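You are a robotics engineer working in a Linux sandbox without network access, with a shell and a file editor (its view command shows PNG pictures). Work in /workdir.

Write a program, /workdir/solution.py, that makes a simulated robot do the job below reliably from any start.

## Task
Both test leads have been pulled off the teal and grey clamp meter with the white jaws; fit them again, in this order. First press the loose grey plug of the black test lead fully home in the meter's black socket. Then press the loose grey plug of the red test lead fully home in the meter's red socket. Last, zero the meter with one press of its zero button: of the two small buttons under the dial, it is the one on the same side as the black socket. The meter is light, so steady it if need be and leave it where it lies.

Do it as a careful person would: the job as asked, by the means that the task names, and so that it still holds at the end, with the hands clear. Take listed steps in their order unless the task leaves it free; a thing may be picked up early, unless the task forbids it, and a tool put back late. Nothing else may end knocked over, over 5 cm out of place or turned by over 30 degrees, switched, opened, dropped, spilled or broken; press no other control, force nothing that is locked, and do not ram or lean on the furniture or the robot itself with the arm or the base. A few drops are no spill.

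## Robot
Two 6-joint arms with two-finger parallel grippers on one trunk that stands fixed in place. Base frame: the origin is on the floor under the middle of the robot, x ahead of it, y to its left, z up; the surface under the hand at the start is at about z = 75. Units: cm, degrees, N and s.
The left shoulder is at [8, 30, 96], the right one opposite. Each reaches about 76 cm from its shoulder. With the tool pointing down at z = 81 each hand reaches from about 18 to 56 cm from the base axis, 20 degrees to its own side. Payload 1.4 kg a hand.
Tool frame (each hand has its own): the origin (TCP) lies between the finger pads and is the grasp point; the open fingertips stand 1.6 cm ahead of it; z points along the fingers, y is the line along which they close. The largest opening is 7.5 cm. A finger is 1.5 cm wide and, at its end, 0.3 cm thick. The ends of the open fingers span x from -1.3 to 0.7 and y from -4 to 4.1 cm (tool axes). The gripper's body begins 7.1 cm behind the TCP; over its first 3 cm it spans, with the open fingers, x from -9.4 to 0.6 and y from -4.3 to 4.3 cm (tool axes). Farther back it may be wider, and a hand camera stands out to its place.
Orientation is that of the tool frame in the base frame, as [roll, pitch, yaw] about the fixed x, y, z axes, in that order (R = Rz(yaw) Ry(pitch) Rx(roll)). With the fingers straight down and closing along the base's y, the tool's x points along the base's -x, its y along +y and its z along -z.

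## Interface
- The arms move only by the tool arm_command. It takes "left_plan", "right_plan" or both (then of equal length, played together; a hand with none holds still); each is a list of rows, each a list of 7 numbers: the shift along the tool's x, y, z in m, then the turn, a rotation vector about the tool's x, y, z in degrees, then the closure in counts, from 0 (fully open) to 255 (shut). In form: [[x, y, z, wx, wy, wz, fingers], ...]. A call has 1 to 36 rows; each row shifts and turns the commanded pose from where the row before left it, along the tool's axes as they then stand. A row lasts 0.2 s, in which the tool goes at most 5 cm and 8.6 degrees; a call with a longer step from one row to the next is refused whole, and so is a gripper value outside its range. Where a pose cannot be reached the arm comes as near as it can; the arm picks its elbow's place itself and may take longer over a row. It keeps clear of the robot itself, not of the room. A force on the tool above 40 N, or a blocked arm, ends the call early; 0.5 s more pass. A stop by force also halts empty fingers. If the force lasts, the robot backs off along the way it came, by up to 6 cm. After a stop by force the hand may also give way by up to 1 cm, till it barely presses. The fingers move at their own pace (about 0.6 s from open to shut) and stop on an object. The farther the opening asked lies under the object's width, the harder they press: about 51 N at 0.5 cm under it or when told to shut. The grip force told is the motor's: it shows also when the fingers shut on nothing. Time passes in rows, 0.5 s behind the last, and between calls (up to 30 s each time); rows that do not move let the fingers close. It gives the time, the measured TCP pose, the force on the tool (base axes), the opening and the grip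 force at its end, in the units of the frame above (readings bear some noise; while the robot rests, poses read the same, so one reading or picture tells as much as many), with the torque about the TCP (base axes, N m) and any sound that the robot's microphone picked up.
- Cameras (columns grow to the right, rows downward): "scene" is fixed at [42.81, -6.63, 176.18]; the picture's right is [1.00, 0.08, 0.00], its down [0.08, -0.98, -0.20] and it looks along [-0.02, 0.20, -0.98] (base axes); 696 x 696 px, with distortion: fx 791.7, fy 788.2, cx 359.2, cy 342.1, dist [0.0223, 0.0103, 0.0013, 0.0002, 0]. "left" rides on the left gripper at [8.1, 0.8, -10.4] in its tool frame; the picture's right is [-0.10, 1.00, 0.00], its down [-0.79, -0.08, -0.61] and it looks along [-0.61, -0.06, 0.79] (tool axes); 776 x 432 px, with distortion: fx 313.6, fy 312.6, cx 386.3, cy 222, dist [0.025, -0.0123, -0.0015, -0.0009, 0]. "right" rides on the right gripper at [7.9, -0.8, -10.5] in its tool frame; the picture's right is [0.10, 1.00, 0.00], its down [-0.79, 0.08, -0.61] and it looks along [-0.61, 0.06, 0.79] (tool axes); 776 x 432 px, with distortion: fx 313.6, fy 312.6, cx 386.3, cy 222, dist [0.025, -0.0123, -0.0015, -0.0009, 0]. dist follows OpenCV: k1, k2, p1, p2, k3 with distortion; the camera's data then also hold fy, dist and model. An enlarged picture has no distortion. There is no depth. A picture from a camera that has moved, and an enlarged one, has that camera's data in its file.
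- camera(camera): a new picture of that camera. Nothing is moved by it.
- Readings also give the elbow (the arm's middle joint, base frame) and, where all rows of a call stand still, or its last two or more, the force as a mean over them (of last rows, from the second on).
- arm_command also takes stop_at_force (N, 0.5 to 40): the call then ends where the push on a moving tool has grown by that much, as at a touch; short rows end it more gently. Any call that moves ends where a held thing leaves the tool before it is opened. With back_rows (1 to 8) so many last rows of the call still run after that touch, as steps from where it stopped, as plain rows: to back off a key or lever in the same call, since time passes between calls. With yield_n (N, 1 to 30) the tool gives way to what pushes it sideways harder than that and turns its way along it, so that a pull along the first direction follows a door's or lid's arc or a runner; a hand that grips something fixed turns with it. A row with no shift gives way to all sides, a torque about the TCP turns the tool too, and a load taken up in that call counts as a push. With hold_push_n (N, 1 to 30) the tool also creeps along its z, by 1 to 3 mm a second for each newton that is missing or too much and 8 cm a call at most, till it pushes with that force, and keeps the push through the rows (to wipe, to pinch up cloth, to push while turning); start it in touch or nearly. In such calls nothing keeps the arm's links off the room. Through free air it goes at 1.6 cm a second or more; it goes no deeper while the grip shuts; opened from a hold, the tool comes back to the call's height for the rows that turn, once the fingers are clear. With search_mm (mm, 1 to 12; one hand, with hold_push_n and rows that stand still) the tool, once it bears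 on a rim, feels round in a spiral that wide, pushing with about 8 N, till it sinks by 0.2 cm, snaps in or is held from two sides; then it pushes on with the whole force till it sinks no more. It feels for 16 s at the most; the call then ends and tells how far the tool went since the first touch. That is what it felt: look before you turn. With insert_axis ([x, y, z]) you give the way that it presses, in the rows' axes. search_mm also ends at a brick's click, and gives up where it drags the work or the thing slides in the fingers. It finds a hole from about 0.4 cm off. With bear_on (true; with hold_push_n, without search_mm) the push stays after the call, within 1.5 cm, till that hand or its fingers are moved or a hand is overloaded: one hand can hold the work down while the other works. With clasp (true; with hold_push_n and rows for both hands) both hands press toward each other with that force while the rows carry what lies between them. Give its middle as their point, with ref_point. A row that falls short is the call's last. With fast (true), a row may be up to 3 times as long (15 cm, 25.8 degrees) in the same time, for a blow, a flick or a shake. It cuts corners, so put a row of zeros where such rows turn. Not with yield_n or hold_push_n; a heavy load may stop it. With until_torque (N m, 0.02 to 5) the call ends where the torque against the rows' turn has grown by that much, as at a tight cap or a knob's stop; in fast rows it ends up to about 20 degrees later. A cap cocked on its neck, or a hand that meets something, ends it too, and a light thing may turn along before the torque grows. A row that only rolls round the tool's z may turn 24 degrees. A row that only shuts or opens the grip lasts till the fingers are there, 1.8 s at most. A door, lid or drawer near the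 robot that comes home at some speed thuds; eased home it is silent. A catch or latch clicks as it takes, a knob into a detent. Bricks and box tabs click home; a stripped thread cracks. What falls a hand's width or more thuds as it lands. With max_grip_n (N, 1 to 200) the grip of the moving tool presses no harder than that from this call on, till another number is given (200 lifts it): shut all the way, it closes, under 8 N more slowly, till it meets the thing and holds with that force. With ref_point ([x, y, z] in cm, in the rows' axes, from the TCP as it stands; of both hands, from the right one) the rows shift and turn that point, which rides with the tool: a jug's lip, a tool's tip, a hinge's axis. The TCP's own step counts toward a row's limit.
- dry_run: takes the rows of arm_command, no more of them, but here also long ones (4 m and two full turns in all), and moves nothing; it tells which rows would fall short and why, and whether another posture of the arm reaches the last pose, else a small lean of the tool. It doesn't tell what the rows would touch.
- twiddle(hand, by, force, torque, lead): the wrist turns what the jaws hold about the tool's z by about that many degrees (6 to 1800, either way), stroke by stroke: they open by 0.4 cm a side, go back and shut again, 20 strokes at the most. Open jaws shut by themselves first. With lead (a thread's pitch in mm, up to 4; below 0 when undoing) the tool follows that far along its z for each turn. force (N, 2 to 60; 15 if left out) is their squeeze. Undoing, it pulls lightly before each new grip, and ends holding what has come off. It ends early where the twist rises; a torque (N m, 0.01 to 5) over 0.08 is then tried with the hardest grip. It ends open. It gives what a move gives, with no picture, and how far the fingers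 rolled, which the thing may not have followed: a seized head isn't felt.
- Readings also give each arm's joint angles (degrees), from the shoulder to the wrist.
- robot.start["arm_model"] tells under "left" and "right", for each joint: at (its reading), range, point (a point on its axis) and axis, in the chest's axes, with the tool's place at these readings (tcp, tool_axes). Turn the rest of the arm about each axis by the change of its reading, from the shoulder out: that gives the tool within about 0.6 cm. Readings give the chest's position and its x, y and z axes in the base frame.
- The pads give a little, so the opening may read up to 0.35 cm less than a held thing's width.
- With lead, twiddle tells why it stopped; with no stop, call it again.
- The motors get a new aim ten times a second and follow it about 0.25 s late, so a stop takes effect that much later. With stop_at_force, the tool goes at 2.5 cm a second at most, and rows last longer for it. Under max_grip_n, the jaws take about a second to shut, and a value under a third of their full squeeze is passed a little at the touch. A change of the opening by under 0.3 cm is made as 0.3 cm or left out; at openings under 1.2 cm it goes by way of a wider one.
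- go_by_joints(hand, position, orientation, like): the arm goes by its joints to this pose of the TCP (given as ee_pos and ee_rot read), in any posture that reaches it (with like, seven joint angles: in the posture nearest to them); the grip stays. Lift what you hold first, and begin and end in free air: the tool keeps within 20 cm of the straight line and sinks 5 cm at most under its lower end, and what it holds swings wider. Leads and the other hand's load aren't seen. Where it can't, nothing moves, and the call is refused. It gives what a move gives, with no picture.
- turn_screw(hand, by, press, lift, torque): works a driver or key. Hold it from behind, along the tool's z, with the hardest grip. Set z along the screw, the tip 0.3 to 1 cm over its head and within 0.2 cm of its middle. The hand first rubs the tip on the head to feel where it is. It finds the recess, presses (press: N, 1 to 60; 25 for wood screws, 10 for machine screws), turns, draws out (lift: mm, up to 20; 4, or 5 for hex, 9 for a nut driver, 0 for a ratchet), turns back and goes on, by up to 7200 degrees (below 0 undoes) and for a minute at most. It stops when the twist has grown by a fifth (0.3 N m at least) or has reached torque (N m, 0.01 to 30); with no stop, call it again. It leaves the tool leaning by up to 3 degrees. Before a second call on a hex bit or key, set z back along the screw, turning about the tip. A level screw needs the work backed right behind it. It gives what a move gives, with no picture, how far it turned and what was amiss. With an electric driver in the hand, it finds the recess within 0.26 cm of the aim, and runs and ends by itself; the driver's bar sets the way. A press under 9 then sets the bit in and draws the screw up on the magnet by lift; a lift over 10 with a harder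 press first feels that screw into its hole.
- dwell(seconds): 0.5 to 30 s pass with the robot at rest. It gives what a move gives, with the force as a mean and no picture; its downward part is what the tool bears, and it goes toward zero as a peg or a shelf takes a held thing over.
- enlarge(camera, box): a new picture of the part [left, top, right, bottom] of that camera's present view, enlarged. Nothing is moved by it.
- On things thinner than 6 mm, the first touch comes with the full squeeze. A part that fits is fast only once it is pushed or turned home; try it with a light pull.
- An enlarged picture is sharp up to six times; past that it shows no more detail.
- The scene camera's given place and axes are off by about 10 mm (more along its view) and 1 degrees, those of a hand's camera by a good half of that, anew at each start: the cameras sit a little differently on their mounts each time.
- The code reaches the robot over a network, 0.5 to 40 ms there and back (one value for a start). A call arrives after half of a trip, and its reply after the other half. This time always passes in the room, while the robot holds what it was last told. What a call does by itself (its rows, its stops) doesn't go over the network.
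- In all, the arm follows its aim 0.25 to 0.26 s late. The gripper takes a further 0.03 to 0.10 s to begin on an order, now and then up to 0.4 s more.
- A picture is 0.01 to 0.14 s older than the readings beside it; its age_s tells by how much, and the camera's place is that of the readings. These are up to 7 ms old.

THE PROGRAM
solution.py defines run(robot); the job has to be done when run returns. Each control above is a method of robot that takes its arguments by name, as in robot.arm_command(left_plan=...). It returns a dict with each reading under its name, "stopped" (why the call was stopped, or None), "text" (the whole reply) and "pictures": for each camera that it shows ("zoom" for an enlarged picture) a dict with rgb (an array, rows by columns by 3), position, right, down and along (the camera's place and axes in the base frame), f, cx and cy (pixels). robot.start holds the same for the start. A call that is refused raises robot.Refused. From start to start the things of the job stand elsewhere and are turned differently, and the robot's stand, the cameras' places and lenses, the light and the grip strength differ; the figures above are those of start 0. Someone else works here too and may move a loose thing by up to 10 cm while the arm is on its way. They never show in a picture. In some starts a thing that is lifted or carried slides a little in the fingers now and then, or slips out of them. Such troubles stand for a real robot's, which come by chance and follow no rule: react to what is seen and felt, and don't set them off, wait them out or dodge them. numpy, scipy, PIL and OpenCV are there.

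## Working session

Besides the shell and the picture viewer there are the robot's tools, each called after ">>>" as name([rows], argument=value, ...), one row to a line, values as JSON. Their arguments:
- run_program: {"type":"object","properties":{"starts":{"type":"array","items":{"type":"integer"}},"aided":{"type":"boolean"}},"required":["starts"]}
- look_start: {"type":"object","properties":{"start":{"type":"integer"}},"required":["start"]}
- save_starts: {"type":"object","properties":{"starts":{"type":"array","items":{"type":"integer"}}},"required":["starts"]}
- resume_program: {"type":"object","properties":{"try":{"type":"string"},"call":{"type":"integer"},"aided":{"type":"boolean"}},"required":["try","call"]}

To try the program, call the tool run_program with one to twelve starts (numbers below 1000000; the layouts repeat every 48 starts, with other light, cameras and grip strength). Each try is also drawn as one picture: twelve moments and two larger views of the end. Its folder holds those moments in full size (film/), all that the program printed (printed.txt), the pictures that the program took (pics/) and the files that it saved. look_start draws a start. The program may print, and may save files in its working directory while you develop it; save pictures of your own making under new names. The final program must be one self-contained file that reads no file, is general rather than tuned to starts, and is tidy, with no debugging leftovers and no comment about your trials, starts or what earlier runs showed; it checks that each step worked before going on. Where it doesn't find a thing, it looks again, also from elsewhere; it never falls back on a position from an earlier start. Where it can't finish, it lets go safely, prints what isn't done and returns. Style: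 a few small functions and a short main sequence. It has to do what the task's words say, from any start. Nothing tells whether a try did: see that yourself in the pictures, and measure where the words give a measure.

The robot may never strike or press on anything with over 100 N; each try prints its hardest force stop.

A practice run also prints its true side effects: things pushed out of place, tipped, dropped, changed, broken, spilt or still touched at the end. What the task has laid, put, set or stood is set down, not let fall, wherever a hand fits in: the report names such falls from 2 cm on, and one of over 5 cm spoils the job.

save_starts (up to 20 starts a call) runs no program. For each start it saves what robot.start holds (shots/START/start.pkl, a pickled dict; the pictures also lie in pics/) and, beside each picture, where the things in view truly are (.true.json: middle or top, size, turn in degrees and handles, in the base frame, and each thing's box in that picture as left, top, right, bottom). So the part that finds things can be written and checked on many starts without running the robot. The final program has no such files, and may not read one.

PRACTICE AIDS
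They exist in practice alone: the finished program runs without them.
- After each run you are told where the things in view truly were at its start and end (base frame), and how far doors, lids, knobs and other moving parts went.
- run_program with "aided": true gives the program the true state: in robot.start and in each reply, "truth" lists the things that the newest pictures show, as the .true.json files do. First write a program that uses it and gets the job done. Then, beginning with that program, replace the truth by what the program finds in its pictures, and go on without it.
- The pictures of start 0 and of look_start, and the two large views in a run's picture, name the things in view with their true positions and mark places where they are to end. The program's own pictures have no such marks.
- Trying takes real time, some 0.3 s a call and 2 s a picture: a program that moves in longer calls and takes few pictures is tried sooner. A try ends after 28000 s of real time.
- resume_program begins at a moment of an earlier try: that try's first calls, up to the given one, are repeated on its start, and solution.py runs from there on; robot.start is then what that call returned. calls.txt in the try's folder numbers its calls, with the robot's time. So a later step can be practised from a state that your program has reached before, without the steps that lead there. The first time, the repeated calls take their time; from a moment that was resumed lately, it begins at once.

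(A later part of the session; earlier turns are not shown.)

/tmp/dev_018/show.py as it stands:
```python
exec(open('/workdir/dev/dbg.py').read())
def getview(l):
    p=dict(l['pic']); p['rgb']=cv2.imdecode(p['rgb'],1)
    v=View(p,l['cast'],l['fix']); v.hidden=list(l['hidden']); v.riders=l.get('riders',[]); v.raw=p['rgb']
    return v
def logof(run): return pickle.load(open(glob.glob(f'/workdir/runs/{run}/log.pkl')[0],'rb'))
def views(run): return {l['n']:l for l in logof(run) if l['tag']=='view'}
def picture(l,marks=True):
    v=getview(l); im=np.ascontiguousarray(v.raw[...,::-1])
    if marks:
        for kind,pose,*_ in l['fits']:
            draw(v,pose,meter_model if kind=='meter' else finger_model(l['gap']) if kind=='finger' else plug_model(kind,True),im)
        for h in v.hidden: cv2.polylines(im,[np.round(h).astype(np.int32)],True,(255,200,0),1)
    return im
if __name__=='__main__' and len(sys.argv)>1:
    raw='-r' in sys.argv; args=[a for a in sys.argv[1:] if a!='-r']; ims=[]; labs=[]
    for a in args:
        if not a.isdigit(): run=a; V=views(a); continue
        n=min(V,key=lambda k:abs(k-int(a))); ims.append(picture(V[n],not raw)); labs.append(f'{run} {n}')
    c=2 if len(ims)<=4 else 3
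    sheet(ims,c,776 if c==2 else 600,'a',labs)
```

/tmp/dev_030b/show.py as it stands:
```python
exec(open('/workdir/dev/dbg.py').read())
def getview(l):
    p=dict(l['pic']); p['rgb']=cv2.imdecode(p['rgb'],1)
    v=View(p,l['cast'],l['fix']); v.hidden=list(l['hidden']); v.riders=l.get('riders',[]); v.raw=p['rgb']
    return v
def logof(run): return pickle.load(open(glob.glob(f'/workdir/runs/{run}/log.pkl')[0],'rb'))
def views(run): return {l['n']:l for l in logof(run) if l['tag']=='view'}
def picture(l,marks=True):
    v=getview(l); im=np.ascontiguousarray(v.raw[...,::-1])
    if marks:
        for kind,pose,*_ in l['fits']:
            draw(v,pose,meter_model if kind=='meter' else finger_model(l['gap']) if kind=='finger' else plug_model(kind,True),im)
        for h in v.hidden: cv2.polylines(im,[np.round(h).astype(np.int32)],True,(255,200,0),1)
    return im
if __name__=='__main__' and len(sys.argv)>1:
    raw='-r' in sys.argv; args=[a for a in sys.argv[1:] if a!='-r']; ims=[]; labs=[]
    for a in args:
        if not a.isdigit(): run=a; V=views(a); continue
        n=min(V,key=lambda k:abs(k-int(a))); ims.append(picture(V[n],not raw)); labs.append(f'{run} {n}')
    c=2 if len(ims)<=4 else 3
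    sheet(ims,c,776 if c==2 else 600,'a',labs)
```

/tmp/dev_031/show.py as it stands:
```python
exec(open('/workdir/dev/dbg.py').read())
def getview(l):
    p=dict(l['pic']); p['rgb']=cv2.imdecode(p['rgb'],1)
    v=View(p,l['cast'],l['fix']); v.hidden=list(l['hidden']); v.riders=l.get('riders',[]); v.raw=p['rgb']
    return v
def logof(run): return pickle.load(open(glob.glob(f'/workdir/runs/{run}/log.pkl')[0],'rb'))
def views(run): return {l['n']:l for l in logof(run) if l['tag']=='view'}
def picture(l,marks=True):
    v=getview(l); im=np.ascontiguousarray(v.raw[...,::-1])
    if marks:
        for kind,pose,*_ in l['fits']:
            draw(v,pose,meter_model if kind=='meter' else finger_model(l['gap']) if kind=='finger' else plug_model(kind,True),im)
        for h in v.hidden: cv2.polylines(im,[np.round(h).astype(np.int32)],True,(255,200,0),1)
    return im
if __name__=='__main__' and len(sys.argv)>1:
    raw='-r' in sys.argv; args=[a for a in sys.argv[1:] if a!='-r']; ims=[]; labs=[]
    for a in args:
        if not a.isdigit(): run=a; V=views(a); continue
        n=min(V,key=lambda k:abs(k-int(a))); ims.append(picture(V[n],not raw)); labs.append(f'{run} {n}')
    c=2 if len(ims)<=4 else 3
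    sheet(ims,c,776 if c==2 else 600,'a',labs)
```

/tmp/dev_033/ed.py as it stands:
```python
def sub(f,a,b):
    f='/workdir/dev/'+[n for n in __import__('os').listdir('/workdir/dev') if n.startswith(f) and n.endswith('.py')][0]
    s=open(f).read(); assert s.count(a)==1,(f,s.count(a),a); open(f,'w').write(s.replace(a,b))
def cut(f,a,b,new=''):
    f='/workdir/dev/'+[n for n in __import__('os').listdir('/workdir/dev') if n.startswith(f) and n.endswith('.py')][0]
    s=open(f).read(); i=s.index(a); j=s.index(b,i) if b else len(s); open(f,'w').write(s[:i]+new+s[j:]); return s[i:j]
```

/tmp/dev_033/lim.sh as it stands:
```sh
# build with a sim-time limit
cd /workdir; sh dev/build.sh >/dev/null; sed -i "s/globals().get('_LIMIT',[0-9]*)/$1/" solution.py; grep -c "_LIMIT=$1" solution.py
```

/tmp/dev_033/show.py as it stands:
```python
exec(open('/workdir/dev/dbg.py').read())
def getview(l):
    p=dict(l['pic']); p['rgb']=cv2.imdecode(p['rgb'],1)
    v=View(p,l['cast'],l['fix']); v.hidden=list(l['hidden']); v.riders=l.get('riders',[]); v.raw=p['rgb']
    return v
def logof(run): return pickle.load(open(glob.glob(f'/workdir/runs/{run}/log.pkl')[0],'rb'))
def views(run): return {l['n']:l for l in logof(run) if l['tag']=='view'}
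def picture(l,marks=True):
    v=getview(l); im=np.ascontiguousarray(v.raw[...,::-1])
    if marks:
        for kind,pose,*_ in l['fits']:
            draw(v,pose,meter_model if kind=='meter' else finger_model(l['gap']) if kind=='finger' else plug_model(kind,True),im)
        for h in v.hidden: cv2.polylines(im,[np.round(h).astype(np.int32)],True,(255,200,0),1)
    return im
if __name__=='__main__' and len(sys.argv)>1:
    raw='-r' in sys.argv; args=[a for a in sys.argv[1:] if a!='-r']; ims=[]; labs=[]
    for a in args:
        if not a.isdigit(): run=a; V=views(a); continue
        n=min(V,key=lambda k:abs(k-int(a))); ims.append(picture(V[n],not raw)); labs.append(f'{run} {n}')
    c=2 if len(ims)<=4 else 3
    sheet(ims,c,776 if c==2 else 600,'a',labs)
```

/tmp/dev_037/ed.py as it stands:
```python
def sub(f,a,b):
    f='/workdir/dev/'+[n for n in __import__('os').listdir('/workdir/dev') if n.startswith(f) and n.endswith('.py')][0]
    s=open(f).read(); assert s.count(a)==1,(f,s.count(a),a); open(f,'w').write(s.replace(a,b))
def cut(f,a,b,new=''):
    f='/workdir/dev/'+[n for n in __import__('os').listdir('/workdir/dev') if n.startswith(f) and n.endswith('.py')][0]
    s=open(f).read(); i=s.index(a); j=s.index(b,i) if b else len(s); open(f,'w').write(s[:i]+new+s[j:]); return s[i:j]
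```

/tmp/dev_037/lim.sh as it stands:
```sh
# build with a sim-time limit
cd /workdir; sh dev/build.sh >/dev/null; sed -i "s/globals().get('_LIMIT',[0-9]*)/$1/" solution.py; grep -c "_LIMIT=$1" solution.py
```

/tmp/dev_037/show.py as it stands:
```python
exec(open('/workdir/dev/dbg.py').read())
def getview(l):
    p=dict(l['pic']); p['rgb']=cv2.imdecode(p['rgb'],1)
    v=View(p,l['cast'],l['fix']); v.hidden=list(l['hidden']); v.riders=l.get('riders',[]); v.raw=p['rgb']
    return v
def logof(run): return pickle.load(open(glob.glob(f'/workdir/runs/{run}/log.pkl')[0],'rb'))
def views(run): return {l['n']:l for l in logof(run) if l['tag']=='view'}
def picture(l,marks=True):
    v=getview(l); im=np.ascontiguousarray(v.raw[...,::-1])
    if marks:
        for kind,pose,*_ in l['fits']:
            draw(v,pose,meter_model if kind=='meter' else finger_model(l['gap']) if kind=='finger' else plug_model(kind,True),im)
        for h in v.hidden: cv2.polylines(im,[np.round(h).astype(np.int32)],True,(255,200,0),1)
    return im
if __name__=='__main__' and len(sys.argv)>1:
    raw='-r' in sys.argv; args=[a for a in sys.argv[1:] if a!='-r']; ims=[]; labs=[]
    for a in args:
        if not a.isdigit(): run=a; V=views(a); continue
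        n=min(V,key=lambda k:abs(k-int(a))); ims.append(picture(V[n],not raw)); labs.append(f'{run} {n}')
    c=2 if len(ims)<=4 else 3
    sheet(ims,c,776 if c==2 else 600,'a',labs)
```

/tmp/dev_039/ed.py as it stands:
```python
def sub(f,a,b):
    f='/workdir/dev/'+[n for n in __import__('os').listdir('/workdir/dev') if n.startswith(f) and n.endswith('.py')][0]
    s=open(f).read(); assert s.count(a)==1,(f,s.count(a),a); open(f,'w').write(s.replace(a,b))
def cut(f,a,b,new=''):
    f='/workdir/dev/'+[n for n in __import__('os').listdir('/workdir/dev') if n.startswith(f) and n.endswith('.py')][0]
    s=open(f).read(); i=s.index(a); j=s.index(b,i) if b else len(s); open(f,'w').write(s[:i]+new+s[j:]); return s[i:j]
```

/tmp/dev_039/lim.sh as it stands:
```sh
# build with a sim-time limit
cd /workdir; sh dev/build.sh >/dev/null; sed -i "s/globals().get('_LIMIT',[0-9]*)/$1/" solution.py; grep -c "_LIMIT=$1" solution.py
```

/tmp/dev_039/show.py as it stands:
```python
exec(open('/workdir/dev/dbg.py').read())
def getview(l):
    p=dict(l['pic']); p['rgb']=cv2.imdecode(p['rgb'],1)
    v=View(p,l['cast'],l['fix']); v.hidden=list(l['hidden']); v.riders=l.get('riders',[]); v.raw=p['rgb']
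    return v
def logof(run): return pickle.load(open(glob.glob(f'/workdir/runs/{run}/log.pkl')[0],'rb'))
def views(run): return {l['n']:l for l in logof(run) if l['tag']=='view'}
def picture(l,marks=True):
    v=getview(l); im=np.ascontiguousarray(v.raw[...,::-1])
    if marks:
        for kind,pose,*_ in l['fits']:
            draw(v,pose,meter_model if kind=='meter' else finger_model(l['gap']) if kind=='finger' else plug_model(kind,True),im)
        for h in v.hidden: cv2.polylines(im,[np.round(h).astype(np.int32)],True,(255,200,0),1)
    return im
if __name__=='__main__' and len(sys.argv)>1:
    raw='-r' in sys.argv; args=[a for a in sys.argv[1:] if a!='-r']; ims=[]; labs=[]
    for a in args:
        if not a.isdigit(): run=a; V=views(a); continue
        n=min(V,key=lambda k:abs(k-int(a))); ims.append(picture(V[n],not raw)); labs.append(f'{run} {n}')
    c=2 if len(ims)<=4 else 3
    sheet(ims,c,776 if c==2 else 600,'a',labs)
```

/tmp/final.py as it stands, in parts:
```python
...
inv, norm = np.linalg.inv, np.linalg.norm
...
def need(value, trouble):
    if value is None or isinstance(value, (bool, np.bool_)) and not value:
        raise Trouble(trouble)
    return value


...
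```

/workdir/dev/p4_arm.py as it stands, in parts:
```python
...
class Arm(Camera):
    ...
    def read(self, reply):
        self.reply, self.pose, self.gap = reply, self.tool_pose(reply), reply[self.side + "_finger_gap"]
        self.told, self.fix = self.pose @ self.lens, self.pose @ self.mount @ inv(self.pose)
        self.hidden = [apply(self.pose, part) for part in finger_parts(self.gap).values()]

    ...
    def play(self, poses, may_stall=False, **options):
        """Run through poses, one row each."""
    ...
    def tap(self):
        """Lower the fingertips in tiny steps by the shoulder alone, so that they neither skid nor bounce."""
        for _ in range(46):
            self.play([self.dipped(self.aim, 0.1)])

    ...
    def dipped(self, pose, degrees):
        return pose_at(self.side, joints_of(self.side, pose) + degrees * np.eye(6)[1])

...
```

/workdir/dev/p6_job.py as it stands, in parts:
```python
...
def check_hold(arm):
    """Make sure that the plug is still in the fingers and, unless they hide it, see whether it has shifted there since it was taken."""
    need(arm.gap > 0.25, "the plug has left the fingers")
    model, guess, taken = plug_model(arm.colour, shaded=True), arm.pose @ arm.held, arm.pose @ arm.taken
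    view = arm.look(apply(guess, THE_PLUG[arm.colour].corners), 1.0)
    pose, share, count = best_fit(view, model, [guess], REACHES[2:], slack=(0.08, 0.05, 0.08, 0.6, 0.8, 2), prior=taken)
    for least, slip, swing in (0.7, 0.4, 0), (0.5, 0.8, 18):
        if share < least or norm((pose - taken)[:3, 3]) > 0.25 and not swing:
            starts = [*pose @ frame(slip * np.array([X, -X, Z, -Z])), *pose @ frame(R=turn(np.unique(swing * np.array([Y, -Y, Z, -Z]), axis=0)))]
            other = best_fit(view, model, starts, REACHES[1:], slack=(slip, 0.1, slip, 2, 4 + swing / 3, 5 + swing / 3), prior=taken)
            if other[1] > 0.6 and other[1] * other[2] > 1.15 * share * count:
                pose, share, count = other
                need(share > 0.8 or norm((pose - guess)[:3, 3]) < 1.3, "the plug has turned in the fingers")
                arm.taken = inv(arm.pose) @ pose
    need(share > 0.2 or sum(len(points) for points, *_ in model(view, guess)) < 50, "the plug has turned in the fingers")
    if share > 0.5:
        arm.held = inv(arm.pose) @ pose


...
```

```bash
cd /workdir; f=runs/040_start288/log.txt; awk '($1>=77 && $1<=81)||($1>=128 && $1<=136)||($1>=153 && $1<=173)' $f | grep -E 'fit left red|base|PRESS|PRINT' | sed -E 's/ +/ /g' | cut -c1-130; python3 dev/show.py 040_start288 79 81 132 133 155 173
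```

```text
 79 145.7 fit left red [39.24 6.49 77.74] z[0.08 0.11 0.99] h61 0.23 13 moved [ 0.07 -0.01 0.04] 3
 79 145.7 fit left red [38.66 5.7 77.35] z[0.01 0.02 1. ] h60 0.52 26 moved [-0.77 -1.14 -0.34] 7
 79 145.7 fit left red [39.16 6.41 77.63] z[0.05 0. 1. ] h60 0.59 32 moved [-0.46 -0.77 0.01] 6
 81 149.5 fit left red [40.1 7.97 81.98] z[0.08 0.11 0.99] h61 0.18 12 moved [ 0.01 -0.02 -0.16] 3
 81 149.5 fit left red [40.34 8.24 82.05] z[ 0.01 -0.03 1. ] h59 0.53 25 moved [ 0.05 -0.08 0.12] 9
 81 149.5 fit left red [40.34 8.23 82.04] z[ 0.01 -0.03 1. ] h60 0.52 25 moved [-0.15 -0.43 0.17] 9
 81 149.5 PRINT Starting this step again: the plug has turned in the fingers.
129 250.1 fit left red [53.96 -2.92 81.19] z[0. 0.12 0.99] h176 0.72 45 moved [-0. 0.01 0.02] 0
130 250.1 base [-0.02 -0.04 0.79]
132 252.2 fit left red [54.08 -3.1 80.49] z[0.01 0.12 0.99] h175 0.82 49 moved [-0.05 -0.05 0.01] 0
133 252.2 base [ 0.14 -0.15 0.1 ]
134 259.9 PRESS 17
135 259.9 fit left red [53.98 -3.1 80.49] z[0.01 0.12 0.99] h175 0.84 52 moved [ 0.01 0.05 -0.01] 0
136 259.9 base [ 0.09 -0.12 0.08]
154 274.6 fit left red [54.06 -2.92 80.43] z[-0.01 0.13 0.99] h176 0.82 49 moved [ 0.13 -0.02 -0.03] 2
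155 274.6 base [0.17 0.01 0.09]
156 282.2 PRESS 17
157 282.2 fit left red [54.02 -2.99 80.49] z[-0.01 0.13 0.99] h175 0.84 49 moved [0.01 0.01 0.01] 0
158 282.2 base [0.17 0.02 0.11]
159 289.8 PRESS 22
160 289.8 fit left red [54.02 -2.89 80.51] z[-0.03 0.13 0.99] h175 0.87 53 moved [-0. 0. 0.] 1
161 289.8 base [0.15 0.09 0.09]
164 294.1 fit left red [53.88 -2.96 84.04] z[-0.02 0.11 0.99] h176 0.91 57 moved [ 0.1 0.01 -0.06] 1
164 294.1 fit left red [53.94 -2.97 84.03] z[-0.03 0.1 0.99] h177 0.94 57 moved [ 0.46 -0.03 -0.01] 1
165 294.1 base [ 0. -0.19 3.66]
167 296.6 fit left red [53.73 -3.01 83.02] z[-0.02 0.11 0.99] h176 0.75 44 moved [-0.25 0.02 0.09] 1
168 296.6 base [-0.16 -0.24 2.67]
170 298.2 fit left red [53.71 -2.84 82.19] z[-0.01 0.1 0.99] h176 0.76 45 moved [ 0.03 -0. -0.03] 1
171 298.2 base [-0.2 -0.08 1.86]
173 299.8 fit left red [53.89 -2.88 81.3 ] z[-0.03 0.12 0.99] h178 0.48 31 moved [-0.01 -0.03 0.03] 2
173 299.8 fit left red [52.69 -2.6 82.39] z[-0.11 0.15 0.98] h177 0.63 31 moved [-0.8 0.26 1.11] 6
173 299.8 PRINT Lifting the plug again: the plug has turned in the fingers.
```

View /workdir/viz/a.png

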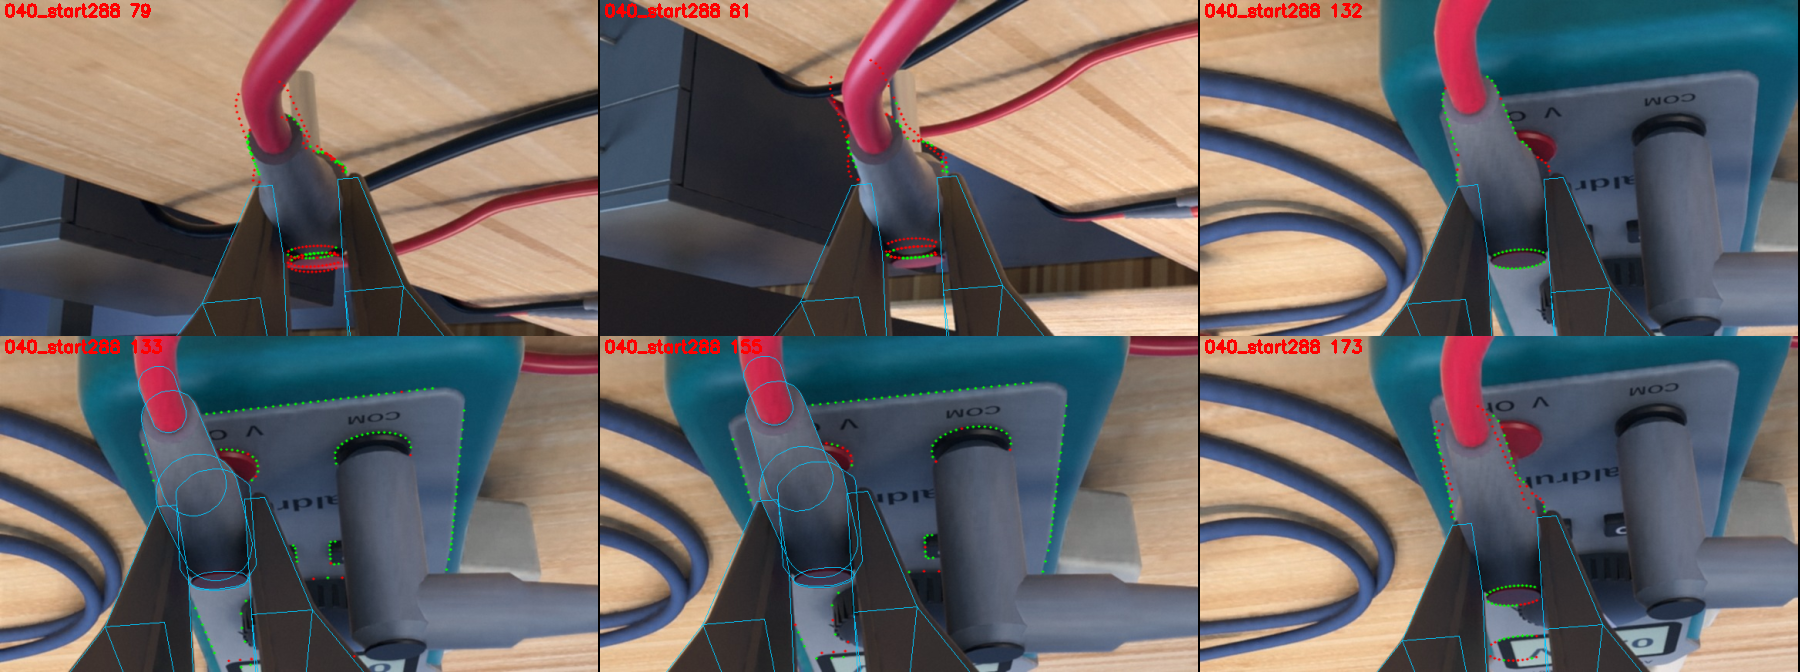

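```bash
cd /workdir; python3 - <<'E'
exec(open('dev/ed.py').read())
sub('p6_','''            if other[1] > 0.6 and other[1] * other[2] > 1.15 * share * count:
                pose, share, count = other
                need(share > 0.8 or norm((pose - guess)[:3, 3]) < 1.3, "the plug has turned in the fingers")
''','''            if other[1] > (0.6 if norm((other[0] - guess)[:3, 3]) < 1.3 else 0.8) and other[1] * other[2] > 1.15 * share * count:
                pose, share, count = other
''')
sub('p4_','''        for _ in range(46):
            self.play([self.dipped(self.aim, 0.1)])''','''        for _ in range(76):
            self.play([self.dipped(self.aim, 0.06)])''')
E
sh dev/lim.sh 900
```

```text
1
```

>>> run_program(starts=[300,301,302,303,304,305,306,307,308,309,310,311])

```text
start 300: the program ran to its end; ended at 217 s after 136 calls; force stops 0; side effects: none; picture: runs/041_start300/film.png
truly, at the start (base frame, cm): black meter plug middle [30.9, 14.9, 75.8], turned 151.0 degrees; clamp meter middle [50.8, 8.7, 76.5], turned -10.0 degrees; red meter plug middle [40.3, -9.4, 75.7], turned -149.0 degrees; meter zero button middle [48.5, 2.6, 78.1], slid to -0.0 (shut 0.0, open 0.1); circuit board middle [43.6, -31.6, 78.6], turned 177.0 degrees; board holder middle [43.6, -31.6, 77.9], turned 177.0 degrees; probe station middle [42.8, -35.5, 76.4], turned 176.0 degrees; needle point three middle [44.6, -38.0, 78.8], turned to 0.2 degrees (shut 0.0, open -6.0); red hook-up wire middle [46.8, -23.6, 78.3]; blue hook-up wire middle [46.3, -23.4, 78.1]; needle point two middle [45.9, -38.2, 78.8], turned to 0.2 degrees (shut 0.0, open -6.0); probe needle four middle [42.2, -40.4, 78.9], slid to 0.0 (shut 0.0, open 1.2); needle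 post six middle [39.5, -40.5, 78.7], turned to 0.0 degrees (shut 0.0, open 25.0); needle post seven middle [38.1, -40.4, 78.7], turned to 0.0 degrees (shut 0.0, open 25.0); black hook-up wire middle [47.0, -23.6, 78.0]; needle post five middle [40.9, -40.5, 78.7], turned to 0.0 degrees (shut 0.0, open 25.0)
truly, at the end (base frame, cm): black meter plug middle [47.6, -2.2, 79.7], turned -130.0 degrees; clamp meter middle [50.8, 8.7, 76.5], turned -10.0 degrees; red meter plug middle [49.7, -3.0, 79.0], turned -78.0 degrees; meter zero button middle [48.6, 2.6, 78.1], slid to -0.0 (shut 0.0, open 0.1); probe needle seven middle [36.8, -44.1, 78.9], slid to 0.0 (shut 0.0, open 1.2); probe needle six middle [38.3, -44.5, 79.0], slid to 0.0 (shut 0.0, open 1.2); probe needle five middle [39.2, -44.4, 78.9], slid to 0.0 (shut 0.0, open 1.2); needle post seven middle [38.1, -40.4, 78.7], turned to 0.0 degrees (shut 0.0, open 25.0); needle post six middle [39.5, -40.5, 78.7], turned to 0.0 degrees (shut 0.0, open 25.0); needle post five middle [40.9, -40.5, 78.7], turned to 0.0 degrees (shut 0.0, open 25.0); probe needle three middle [42.0, -45.6, 79.0], slid to 0.0 (shut 0.0, open 0.4); probe needle four middle [42.2, -40.4, 78.9], slid to 0.0 (shut 0.0, open 1.2); test lead clip middle [43.6, -46.4, 79.7], turned 176.0 degrees; needle post four middle [42.4, -40.7, 78.7], turned to 0.0 degrees (shut 0.0, open 25.0); red test lead middle [35.2, -57.5, 75.9]; probe needle two middle [43.8, -45.6, 79.0], slid to 0.0 (shut 0.0, open 0.4)
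truly, parts that move: meter zero button slides from 0 (shut) to 1 (open) mm: -0 at the start, -0 to 1 on the way, -0 at the end; needle point three turns from 0 (shut) to -6 (open) degrees: 0.2 at the start, 0.2 to 0.2 on the way, 0.2 at the end; needle point two turns from 0 (shut) to -6 (open) degrees: 0.2 at the start, 0.2 to 0.2 on the way, 0.2 at the end; probe needle four slides from 0 (shut) to 12 (open) mm: 0 at the start, 0 to 0 on the way, 0 at the end; needle post six turns from 0 (shut) to 25 (open) degrees: 0 at the start, 0 to 0 on the way, 0 at the end; needle post seven turns from 0 (shut) to 25 (open) degrees: 0 at the start, 0 to 0 on the way, 0 at the end; needle post five turns from 0 (shut) to 25 (open) degrees: 0 at the start, 0 to 0 on the way, 0 at the end; ribbon cable turns from 0 (shut) to 80 (open) degrees: -0 at the start, -0 to -0 on the way, -0 at the end

start 301: the program ran to its end; ended at 255 s after 180 calls; force stops 0; side effects: none; picture: runs/041_start301/film.png
truly, at the start (base frame, cm): black meter plug middle [36.6, 13.2, 76.3], turned -11.0 degrees; clamp meter middle [52.1, 18.0, 76.7], turned -1.0 degrees; red meter plug middle [37.3, 2.3, 75.5], turned 37.0 degrees; meter zero button middle [50.9, 11.6, 78.5], slid to -0.0 (shut 0.0, open 0.1); needle post seven middle [43.1, -35.4, 78.7], turned to 0.0 degrees (shut 0.0, open 25.0); needle post six middle [44.5, -35.5, 78.7], turned to 0.0 degrees (shut 0.0, open 25.0); needle post five middle [45.9, -35.5, 78.7], turned to 0.0 degrees (shut 0.0, open 25.0); probe needle four middle [47.2, -35.4, 78.9], slid to 0.0 (shut 0.0, open 1.2); probe needle seven middle [41.8, -39.1, 78.9], slid to 0.0 (shut 0.0, open 1.2); needle post four middle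 [47.4, -35.7, 78.7], turned to 0.0 degrees (shut 0.0, open 25.0); probe needle six middle [43.3, -39.5, 79.0], slid to 0.0 (shut 0.0, open 1.2); probe station middle [47.8, -30.5, 76.4], turned 176.0 degrees; circuit board middle [48.6, -26.6, 78.6], turned 177.0 degrees; probe needle five middle [44.2, -39.4, 78.9], slid to 0.0 (shut 0.0, open 1.2); needle point three middle [49.6, -33.0, 78.8], turned to 0.2 degrees (shut 0.0, open -6.0); board holder middle [48.6, -26.6, 77.9], turned 177.0 degrees
truly, at the end (base frame, cm): black meter plug middle [53.2, 9.3, 79.9], turned 55.0 degrees; clamp meter middle [52.4, 18.0, 76.8], turned 7.0 degrees; red meter plug middle [56.8, 8.1, 79.0], turned 21.0 degrees; meter zero button middle [52.2, 11.4, 78.4], slid to -0.0 (shut 0.0, open 0.1); probe needle seven middle [41.8, -39.1, 78.9], slid to 0.0 (shut 0.0, open 1.2); probe needle six middle [43.3, -39.5, 79.0], slid to 0.0 (shut 0.0, open 1.2); probe needle five middle [44.2, -39.4, 78.9], slid to 0.0 (shut 0.0, open 1.2); red test lead middle [40.2, -52.5, 75.9]; needle post seven middle [43.1, -35.4, 78.7], turned to 0.0 degrees (shut 0.0, open 25.0); needle post six middle [44.5, -35.5, 78.7], turned to 0.0 degrees (shut 0.0, open 25.0); probe needle three middle [47.0, -40.6, 79.0], slid to 0.0 (shut 0.0, open 0.4); needle post five middle [45.9, -35.5, 78.7], turned to 0.0 degrees (shut 0.0, open 25.0); test lead clip middle [48.6, -41.4, 79.7], turned 176.0 degrees; probe needle four middle [47.2, -35.4, 78.9], slid to 0.0 (shut 0.0, open 1.2); crocodile clip lever middle [46.7, -44.0, 75.7], turned to -0.0 degrees (shut 0.0, open 20.0); probe needle two middle [48.8, -40.6, 79.0], slid to 0.0 (shut 0.0, open 0.4)
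truly, parts that move: meter zero button slides from 0 (shut) to 1 (open) mm: -0 at the start, -0 to 0.9 on the way, -0 at the end; needle post seven turns from 0 (shut) to 25 (open) degrees: 0 at the start, 0 to 0 on the way, 0 at the end; needle post six turns from 0 (shut) to 25 (open) degrees: 0 at the start, 0 to 0 on the way, 0 at the end; needle post five turns from 0 (shut) to 25 (open) degrees: 0 at the start, 0 to 0 on the way, 0 at the end; probe needle four slides from 0 (shut) to 12 (open) mm: 0 at the start, 0 to 0 on the way, 0 at the end; probe needle seven slides from 0 (shut) to 12 (open) mm: 0 at the start, 0 to 0 on the way, 0 at the end; needle post four turns from 0 (shut) to 25 (open) degrees: 0 at the start, 0 to 0 on the way, 0 at the end; probe needle six slides from 0 (shut) to 12 (open) mm: 0 at the start, 0 to 0 on the way, 0 at the end

start 302: the program ran to its end; ended at 226 s after 152 calls; force stops 0; side effects: none; picture: runs/041_start302/film.png
truly, at the start (base frame, cm): black meter plug middle [43.4, 7.2, 76.4], turned 19.0 degrees; clamp meter middle [32.5, -6.5, 76.5], turned 97.0 degrees; red meter plug middle [26.9, -17.3, 75.8], turned -13.0 degrees; meter zero button middle [39.0, -6.9, 78.1], slid to -0.0 (shut 0.0, open 0.1); circuit board middle [38.6, -31.6, 78.6], turned 177.0 degrees; board holder middle [38.6, -31.6, 77.9], turned 177.0 degrees; red hook-up wire middle [41.8, -23.5, 78.4]; needle point three middle [39.6, -38.0, 78.8], turned to 0.2 degrees (shut 0.0, open -6.0); black hook-up wire middle [42.0, -23.6, 78.1]; blue hook-up wire middle [41.3, -23.3, 78.2]; needle point two middle [40.9, -38.2, 78.8], turned to 0.2 degrees (shut 0.0, open -6.0); probe station middle [37.8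, -35.5, 76.4], turned 176.0 degrees; needle point one middle [41.9, -38.2, 78.8], turned to 0.2 degrees (shut 0.0, open -6.0); orange hook-up wire middle [42.5, -23.8, 77.8]; teal hook-up wire middle [42.8, -23.9, 77.6]; probe needle four middle [37.2, -40.4, 78.9], slid to 0.0 (shut 0.0, open 1.2)
truly, at the end (base frame, cm): black meter plug middle [43.9, -6.4, 79.7], turned -25.0 degrees; clamp meter middle [32.5, -6.5, 76.5], turned 97.0 degrees; red meter plug middle [42.6, -2.4, 79.0], turned 108.0 degrees; meter zero button middle [39.0, -6.9, 78.1], slid to -0.0 (shut 0.0, open 0.1); probe needle seven middle [31.8, -44.1, 78.9], slid to 0.0 (shut 0.0, open 1.2); probe needle six middle [33.3, -44.5, 79.0], slid to 0.0 (shut 0.0, open 1.2); probe needle five middle [34.2, -44.4, 78.9], slid to 0.0 (shut 0.0, open 1.2); needle post seven middle [33.1, -40.4, 78.7], turned to 0.0 degrees (shut 0.0, open 25.0); needle post six middle [34.5, -40.5, 78.7], turned to 0.0 degrees (shut 0.0, open 25.0); probe needle three middle [37.0, -45.6, 79.0], slid to -0.0 (shut 0.0, open 0.4); needle post five middle [35.9, -40.5, 78.7], turned to 0.0 degrees (shut 0.0, open 25.0); test lead clip middle [38.6, -46.4, 79.7], turned 176.0 degrees; probe needle four middle [37.2, -40.4, 78.9], slid to 0.0 (shut 0.0, open 1.2); needle post four middle [37.4, -40.7, 78.7], turned to 0.0 degrees (shut 0.0, open 25.0); probe needle two middle [38.8, -45.6, 79.0], slid to 0.01 (shut 0.0, open 0.4); needle post three middle [38.9, -40.8, 78.7], turned to -0.0 degrees (shut 0.0, open 25.0)
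truly, parts that move: meter zero button slides from 0 (shut) to 1 (open) mm: -0 at the start, -0 to 0.7 on the way, -0 at the end; needle point three turns from 0 (shut) to -6 (open) degrees: 0.2 at the start, 0.2 to 0.2 on the way, 0.2 at the end; needle point two turns from 0 (shut) to -6 (open) degrees: 0.2 at the start, 0.2 to 0.2 on the way, 0.2 at the end; needle point one turns from 0 (shut) to -6 (open) degrees: 0.2 at the start, 0.2 to 0.2 on the way, 0.2 at the end; probe needle four slides from 0 (shut) to 12 (open) mm: 0 at the start, 0 to 0 on the way, 0 at the end; clamp jaw trigger turns from 0 (shut) to 18 (open) degrees: -0 at the start, -0 to -0 on the way, -0 at the end; meter dial turns from 0 (shut) to 105 (open) degrees: 35 at the start, 35 to 35 on the way, 35 at the end; ribbon cable turns from 0 (shut) to 80 (open) degrees: -0 at the start, -0 to -0 on the way, -0 at the end

start 303: the program ran to its end; ended at 917 s after 465 calls; force stops 0; side effects: none; picture: runs/041_start303/film.png
truly, at the start (base frame, cm): black meter plug middle [43.5, 16.4, 76.4], turned -140.0 degrees; clamp meter middle [71.6, -6.6, 76.8], turned -91.0 degrees; red meter plug middle [47.4, 2.3, 75.8], turned -2.0 degrees; meter zero button middle [65.1, -5.3, 78.3], slid to -0.0 (shut 0.0, open 0.1); circuit board middle [48.6, -31.6, 78.6], turned 177.0 degrees; board holder middle [48.6, -31.6, 77.9], turned 177.0 degrees; needle post seven middle [43.1, -40.4, 78.7], turned to 0.0 degrees (shut 0.0, open 25.0); needle post six middle [44.5, -40.5, 78.7], turned to 0.0 degrees (shut 0.0, open 25.0); probe station middle [47.8, -35.5, 76.4], turned 176.0 degrees; red test probe middle [43.1, -23.0, 75.6], turned -87.0 degrees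; needle post five middle [45.9, -40.5, 78.7], turned to 0.0 degrees (shut 0.0, open 25.0); probe needle four middle [47.2, -40.4, 78.9], slid to 0.0 (shut 0.0, open 1.2); needle point three middle [49.6, -38.0, 78.8], turned to 0.2 degrees (shut 0.0, open -6.0); needle post four middle [47.4, -40.7, 78.7], turned to 0.0 degrees (shut 0.0, open 25.0); black test probe middle [46.0, -21.7, 75.6], turned -85.0 degrees; probe needle seven middle [41.8, -44.1, 78.9], slid to 0.0 (shut 0.0, open 1.2)
truly, at the end (base frame, cm): black meter plug middle [68.0, -5.5, 79.8], turned 150.0 degrees; clamp meter middle [78.8, -9.0, 76.8], turned -102.0 degrees; red meter plug middle [48.2, -8.0, 76.0], turned -151.0 degrees; meter zero button middle [72.7, -6.4, 78.3], slid to -0.0 (shut 0.0, open 0.1); debug adapter middle [56.6, -16.3, 76.4], turned -180.0 degrees; black meter lead middle [41.0, -11.6, 72.7]; ribbon cable middle [56.4, -18.7, 76.4], turned to -0.1 degrees (shut 0.0, open 80.0); ribbon cable middle [56.4, -20.4, 76.6], turned to 0.1 degrees (shut 0.0, open 80.0); black test probe middle [46.0, -21.7, 75.6], turned -85.0 degrees; blue hook-up wire middle [51.3, -23.4, 78.0]; red hook-up wire middle [51.8, -23.6, 78.3]; black hook-up wire middle [52.0, -23.6, 78.0]; orange hook-up wire middle [52.5, -23.8, 77.7]; teal hook-up wire middle [52.8, -23.9, 77.4]; ribbon cable middle [57.2, -22.6, 77.0], turned to 0.3 degrees (shut 0.0, open 80.0); red test probe middle [43.1, -23.0, 75.6], turned -87.0 degrees
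truly, parts that move: meter zero button slides from 0 (shut) to 1 (open) mm: -0 at the start, -0 to -0 on the way, -0 at the end; needle post seven turns from 0 (shut) to 25 (open) degrees: 0 at the start, 0 to 0 on the way, 0 at the end; needle post six turns from 0 (shut) to 25 (open) degrees: 0 at the start, 0 to 0 on the way, 0 at the end; needle post five turns from 0 (shut) to 25 (open) degrees: 0 at the start, 0 to 0 on the way, 0 at the end; probe needle four slides from 0 (shut) to 12 (open) mm: 0 at the start, 0 to 0 on the way, 0 at the end; needle point three turns from 0 (shut) to -6 (open) degrees: 0.2 at the start, 0.2 to 0.2 on the way, 0.2 at the end; needle post four turns from 0 (shut) to 25 (open) degrees: 0 at the start, 0 to 0 on the way, 0 at the end; probe needle seven slides from 0 (shut) to 12 (open) mm: 0 at the start, 0 to 0 on the way, 0 at the end

start 304: the program ran to its end; ended at 973 s after 374 calls; force stops 0; side effects: meter black plug on the floor; picture: runs/041_start304/film.png
truly, at the start (base frame, cm): black meter plug middle [27.8, 15.4, 74.2], turned 33.0 degrees; clamp meter middle [43.9, 8.5, 76.5], turned 92.0 degrees; red meter plug middle [34.3, -15.9, 75.8], turned -136.0 degrees; meter zero button middle [50.3, 7.5, 78.1], slid to -0.0 (shut 0.0, open 0.1); circuit board middle [43.6, -31.6, 78.6], turned 177.0 degrees; board holder middle [43.6, -31.6, 77.9], turned 177.0 degrees; probe station middle [42.8, -35.5, 76.4], turned 176.0 degrees; needle point three middle [44.6, -38.0, 78.8], turned to 0.2 degrees (shut 0.0, open -6.0); red hook-up wire middle [46.8, -23.6, 78.3]; blue hook-up wire middle [46.3, -23.4, 78.1]; needle point two middle [45.9, -38.2, 78.8], turned to 0.2 degrees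 (shut 0.0, open -6.0); black hook-up wire middle [47.0, -23.6, 78.0]; needle post seven middle [38.1, -40.4, 78.7], turned to 0.0 degrees (shut 0.0, open 25.0); probe needle four middle [42.2, -40.4, 78.9], slid to 0.0 (shut 0.0, open 1.2); needle post six middle [39.5, -40.5, 78.7], turned to 0.0 degrees (shut 0.0, open 25.0); needle post five middle [40.9, -40.5, 78.7], turned to 0.0 degrees (shut 0.0, open 25.0)
truly, at the end (base frame, cm): black meter plug middle [27.8, 19.5, 0.8], turned -73.0 degrees; clamp meter middle [43.9, 8.5, 76.5], turned 92.0 degrees; red meter plug middle [34.2, -15.9, 75.8], turned -136.0 degrees; meter zero button middle [50.3, 7.5, 78.1], slid to -0.0 (shut 0.0, open 0.1); probe needle seven middle [36.8, -44.1, 78.9], slid to 0.0 (shut 0.0, open 1.2); probe needle six middle [38.3, -44.5, 79.0], slid to 0.0 (shut 0.0, open 1.2); needle post seven middle [38.1, -40.4, 78.7], turned to 0.0 degrees (shut 0.0, open 25.0); probe needle five middle [39.2, -44.4, 78.9], slid to 0.0 (shut 0.0, open 1.2); needle post six middle [39.5, -40.5, 78.7], turned to 0.0 degrees (shut 0.0, open 25.0); needle post five middle [40.9, -40.5, 78.7], turned to 0.0 degrees (shut 0.0, open 25.0); probe needle three middle [42.0, -45.6, 79.0], slid to 0.0 (shut 0.0, open 0.4); probe needle four middle [42.2, -40.4, 78.9], slid to 0.0 (shut 0.0, open 1.2); test lead clip middle [43.6, -46.4, 79.7], turned 176.0 degrees; needle post four middle [42.4, -40.7, 78.7], turned to 0.0 degrees (shut 0.0, open 25.0); probe needle two middle [43.8, -45.6, 79.0], slid to 0.0 (shut 0.0, open 0.4); red test lead middle [35.2, -57.5, 75.9]
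truly, parts that move: meter zero button slides from 0 (shut) to 1 (open) mm: -0 at the start, -0 to -0 on the way, -0 at the end; needle point three turns from 0 (shut) to -6 (open) degrees: 0.2 at the start, 0.2 to 0.2 on the way, 0.2 at the end; needle point two turns from 0 (shut) to -6 (open) degrees: 0.2 at the start, 0.2 to 0.2 on the way, 0.2 at the end; needle post seven turns from 0 (shut) to 25 (open) degrees: 0 at the start, 0 to 0 on the way, 0 at the end; probe needle four slides from 0 (shut) to 12 (open) mm: 0 at the start, 0 to 0 on the way, 0 at the end; needle post six turns from 0 (shut) to 25 (open) degrees: 0 at the start, 0 to 0 on the way, 0 at the end; needle post five turns from 0 (shut) to 25 (open) degrees: 0 at the start, 0 to 0 on the way, 0 at the end; ribbon cable turns from 0 (shut) to 80 (open) degrees: -0 at the start, -0 to -0 on the way, -0 at the end

start 305: the program ran to its end; ended at 392 s after 233 calls; force stops 0; side effects: none; picture: runs/041_start305/film.png
truly, at the start (base frame, cm): black meter plug middle [30.6, -7.8, 76.4], turned -19.0 degrees; clamp meter middle [59.0, -9.5, 76.7], turned -108.0 degrees; red meter plug middle [40.6, -12.1, 75.6], turned 60.0 degrees; meter zero button middle [53.3, -6.5, 78.4], slid to -0.0 (shut 0.0, open 0.1); blue hook-up wire middle [46.3, -28.4, 78.1]; red hook-up wire middle [46.8, -28.6, 78.3]; circuit board middle [43.6, -36.6, 78.6], turned 177.0 degrees; black hook-up wire middle [47.0, -28.6, 78.0]; board holder middle [43.6, -36.6, 77.9], turned 177.0 degrees; red test probe middle [38.1, -28.0, 75.6], turned -87.0 degrees; orange hook-up wire middle [47.5, -28.8, 77.7]; black test probe middle [41.0, -26.7, 75.6], turned -85.0 degrees; teal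 hook-up wire middle [47.8, -28.9, 77.4]; probe station middle [42.8, -40.5, 76.4], turned 176.0 degrees; needle point three middle [44.6, -43.0, 78.8], turned to 0.2 degrees (shut 0.0, open -6.0); ribbon cable middle [52.2, -27.6, 77.0], turned to 0.2 degrees (shut 0.0, open 80.0)
truly, at the end (base frame, cm): black meter plug middle [50.1, -4.8, 79.7], turned 46.0 degrees; clamp meter middle [58.8, -10.1, 76.5], turned -108.0 degrees; red meter plug middle [50.3, -6.9, 79.0], turned 70.0 degrees; meter zero button middle [53.0, -7.1, 78.1], slid to -0.0 (shut 0.0, open 0.1); probe needle seven middle [36.8, -49.1, 78.9], slid to 0.0 (shut 0.0, open 1.2); needle post seven middle [38.1, -45.4, 78.7], turned to 0.0 degrees (shut 0.0, open 25.0); probe needle six middle [38.3, -49.5, 79.0], slid to 0.0 (shut 0.0, open 1.2); probe needle five middle [39.2, -49.4, 78.9], slid to 0.0 (shut 0.0, open 1.2); needle post six middle [39.5, -45.5, 78.7], turned to 0.0 degrees (shut 0.0, open 25.0); needle post five middle [40.9, -45.5, 78.7], turned to 0.0 degrees (shut 0.0, open 25.0); probe needle four middle [42.2, -45.4, 78.9], slid to 0.0 (shut 0.0, open 1.2); needle post four middle [42.4, -45.7, 78.7], turned to 0.0 degrees (shut 0.0, open 25.0); probe needle three middle [42.0, -50.6, 79.0], slid to 0.0 (shut 0.0, open 0.4); test lead clip middle [43.6, -51.4, 79.7], turned 176.0 degrees; needle post three middle [43.9, -45.8, 78.7], turned to 0.0 degrees (shut 0.0, open 25.0); probe needle two middle [43.8, -50.6, 79.0], slid to 0.0 (shut 0.0, open 0.4)
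truly, parts that move: meter zero button slides from 0 (shut) to 1 (open) mm: -0 at the start, -0 to 0.6 on the way, -0 at the end; needle point three turns from 0 (shut) to -6 (open) degrees: 0.2 at the start, 0.2 to 0.2 on the way, 0.2 at the end; ribbon cable turns from 0 (shut) to 80 (open) degrees: 0.2 at the start, -0.1 to 0.2 on the way, -0.1 at the end; probe needle seven slides from 0 (shut) to 12 (open) mm: 0 at the start, 0 to 0 on the way, 0 at the end; needle post seven turns from 0 (shut) to 25 (open) degrees: 0 at the start, 0 to 0 on the way, 0 at the end; probe needle six slides from 0 (shut) to 12 (open) mm: 0 at the start, 0 to 0 on the way, 0 at the end; needle post six turns from 0 (shut) to 25 (open) degrees: 0 at the start, 0 to 0 on the way, 0 at the end; probe needle five slides from 0 (shut) to 12 (open) mm: 0 at the start, 0 to 0 on the way, 0 at the end

start 306: the program ran to its end; ended at 284 s after 187 calls; force stops 0; side effects: none; picture: runs/041_start306/film.png
truly, at the start (base frame, cm): black meter plug middle [29.8, 5.2, 75.6], turned 136.0 degrees; clamp meter middle [45.1, 17.4, 76.5], turned 78.0 degrees; red meter plug middle [37.7, -13.1, 75.8], turned -136.0 degrees; meter zero button middle [51.2, 15.0, 78.1], slid to -0.0 (shut 0.0, open 0.1); circuit board middle [43.6, -31.6, 78.6], turned 177.0 degrees; board holder middle [43.6, -31.6, 77.9], turned 177.0 degrees; probe station middle [42.8, -35.5, 76.4], turned 176.0 degrees; needle point three middle [44.6, -38.0, 78.8], turned to 0.2 degrees (shut 0.0, open -6.0); red hook-up wire middle [46.8, -23.6, 78.3]; blue hook-up wire middle [46.3, -23.4, 78.1]; black hook-up wire middle [47.0, -23.6, 78.0]; needle point two middle [45.9, -38.2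, 78.8], turned to 0.2 degrees (shut 0.0, open -6.0); probe needle four middle [42.2, -40.4, 78.9], slid to 0.0 (shut 0.0, open 1.2); needle post seven middle [38.1, -40.4, 78.7], turned to 0.0 degrees (shut 0.0, open 25.0); needle post six middle [39.5, -40.5, 78.7], turned to 0.0 degrees (shut 0.0, open 25.0); needle post five middle [40.9, -40.5, 78.7], turned to 0.0 degrees (shut 0.0, open 25.0)
truly, at the end (base frame, cm): black meter plug middle [54.5, 13.0, 79.7], turned -114.0 degrees; clamp meter middle [45.0, 17.4, 76.5], turned 78.0 degrees; red meter plug middle [55.0, 18.4, 79.0], turned 118.0 degrees; meter zero button middle [51.1, 15.0, 78.1], slid to -0.0 (shut 0.0, open 0.1); probe needle seven middle [36.8, -44.1, 78.9], slid to 0.0 (shut 0.0, open 1.2); probe needle six middle [38.3, -44.5, 79.0], slid to 0.0 (shut 0.0, open 1.2); needle post seven middle [38.1, -40.4, 78.7], turned to 0.0 degrees (shut 0.0, open 25.0); probe needle five middle [39.2, -44.4, 78.9], slid to 0.0 (shut 0.0, open 1.2); needle post six middle [39.5, -40.5, 78.7], turned to 0.0 degrees (shut 0.0, open 25.0); needle post five middle [40.9, -40.5, 78.7], turned to 0.0 degrees (shut 0.0, open 25.0); probe needle three middle [42.0, -45.6, 79.0], slid to 0.0 (shut 0.0, open 0.4); probe needle four middle [42.2, -40.4, 78.9], slid to 0.0 (shut 0.0, open 1.2); needle post four middle [42.4, -40.7, 78.7], turned to 0.0 degrees (shut 0.0, open 25.0); test lead clip middle [43.6, -46.4, 79.7], turned 176.0 degrees; probe needle two middle [43.8, -45.6, 79.0], slid to 0.0 (shut 0.0, open 0.4); needle post three middle [43.9, -40.8, 78.7], turned to 0.0 degrees (shut 0.0, open 25.0)
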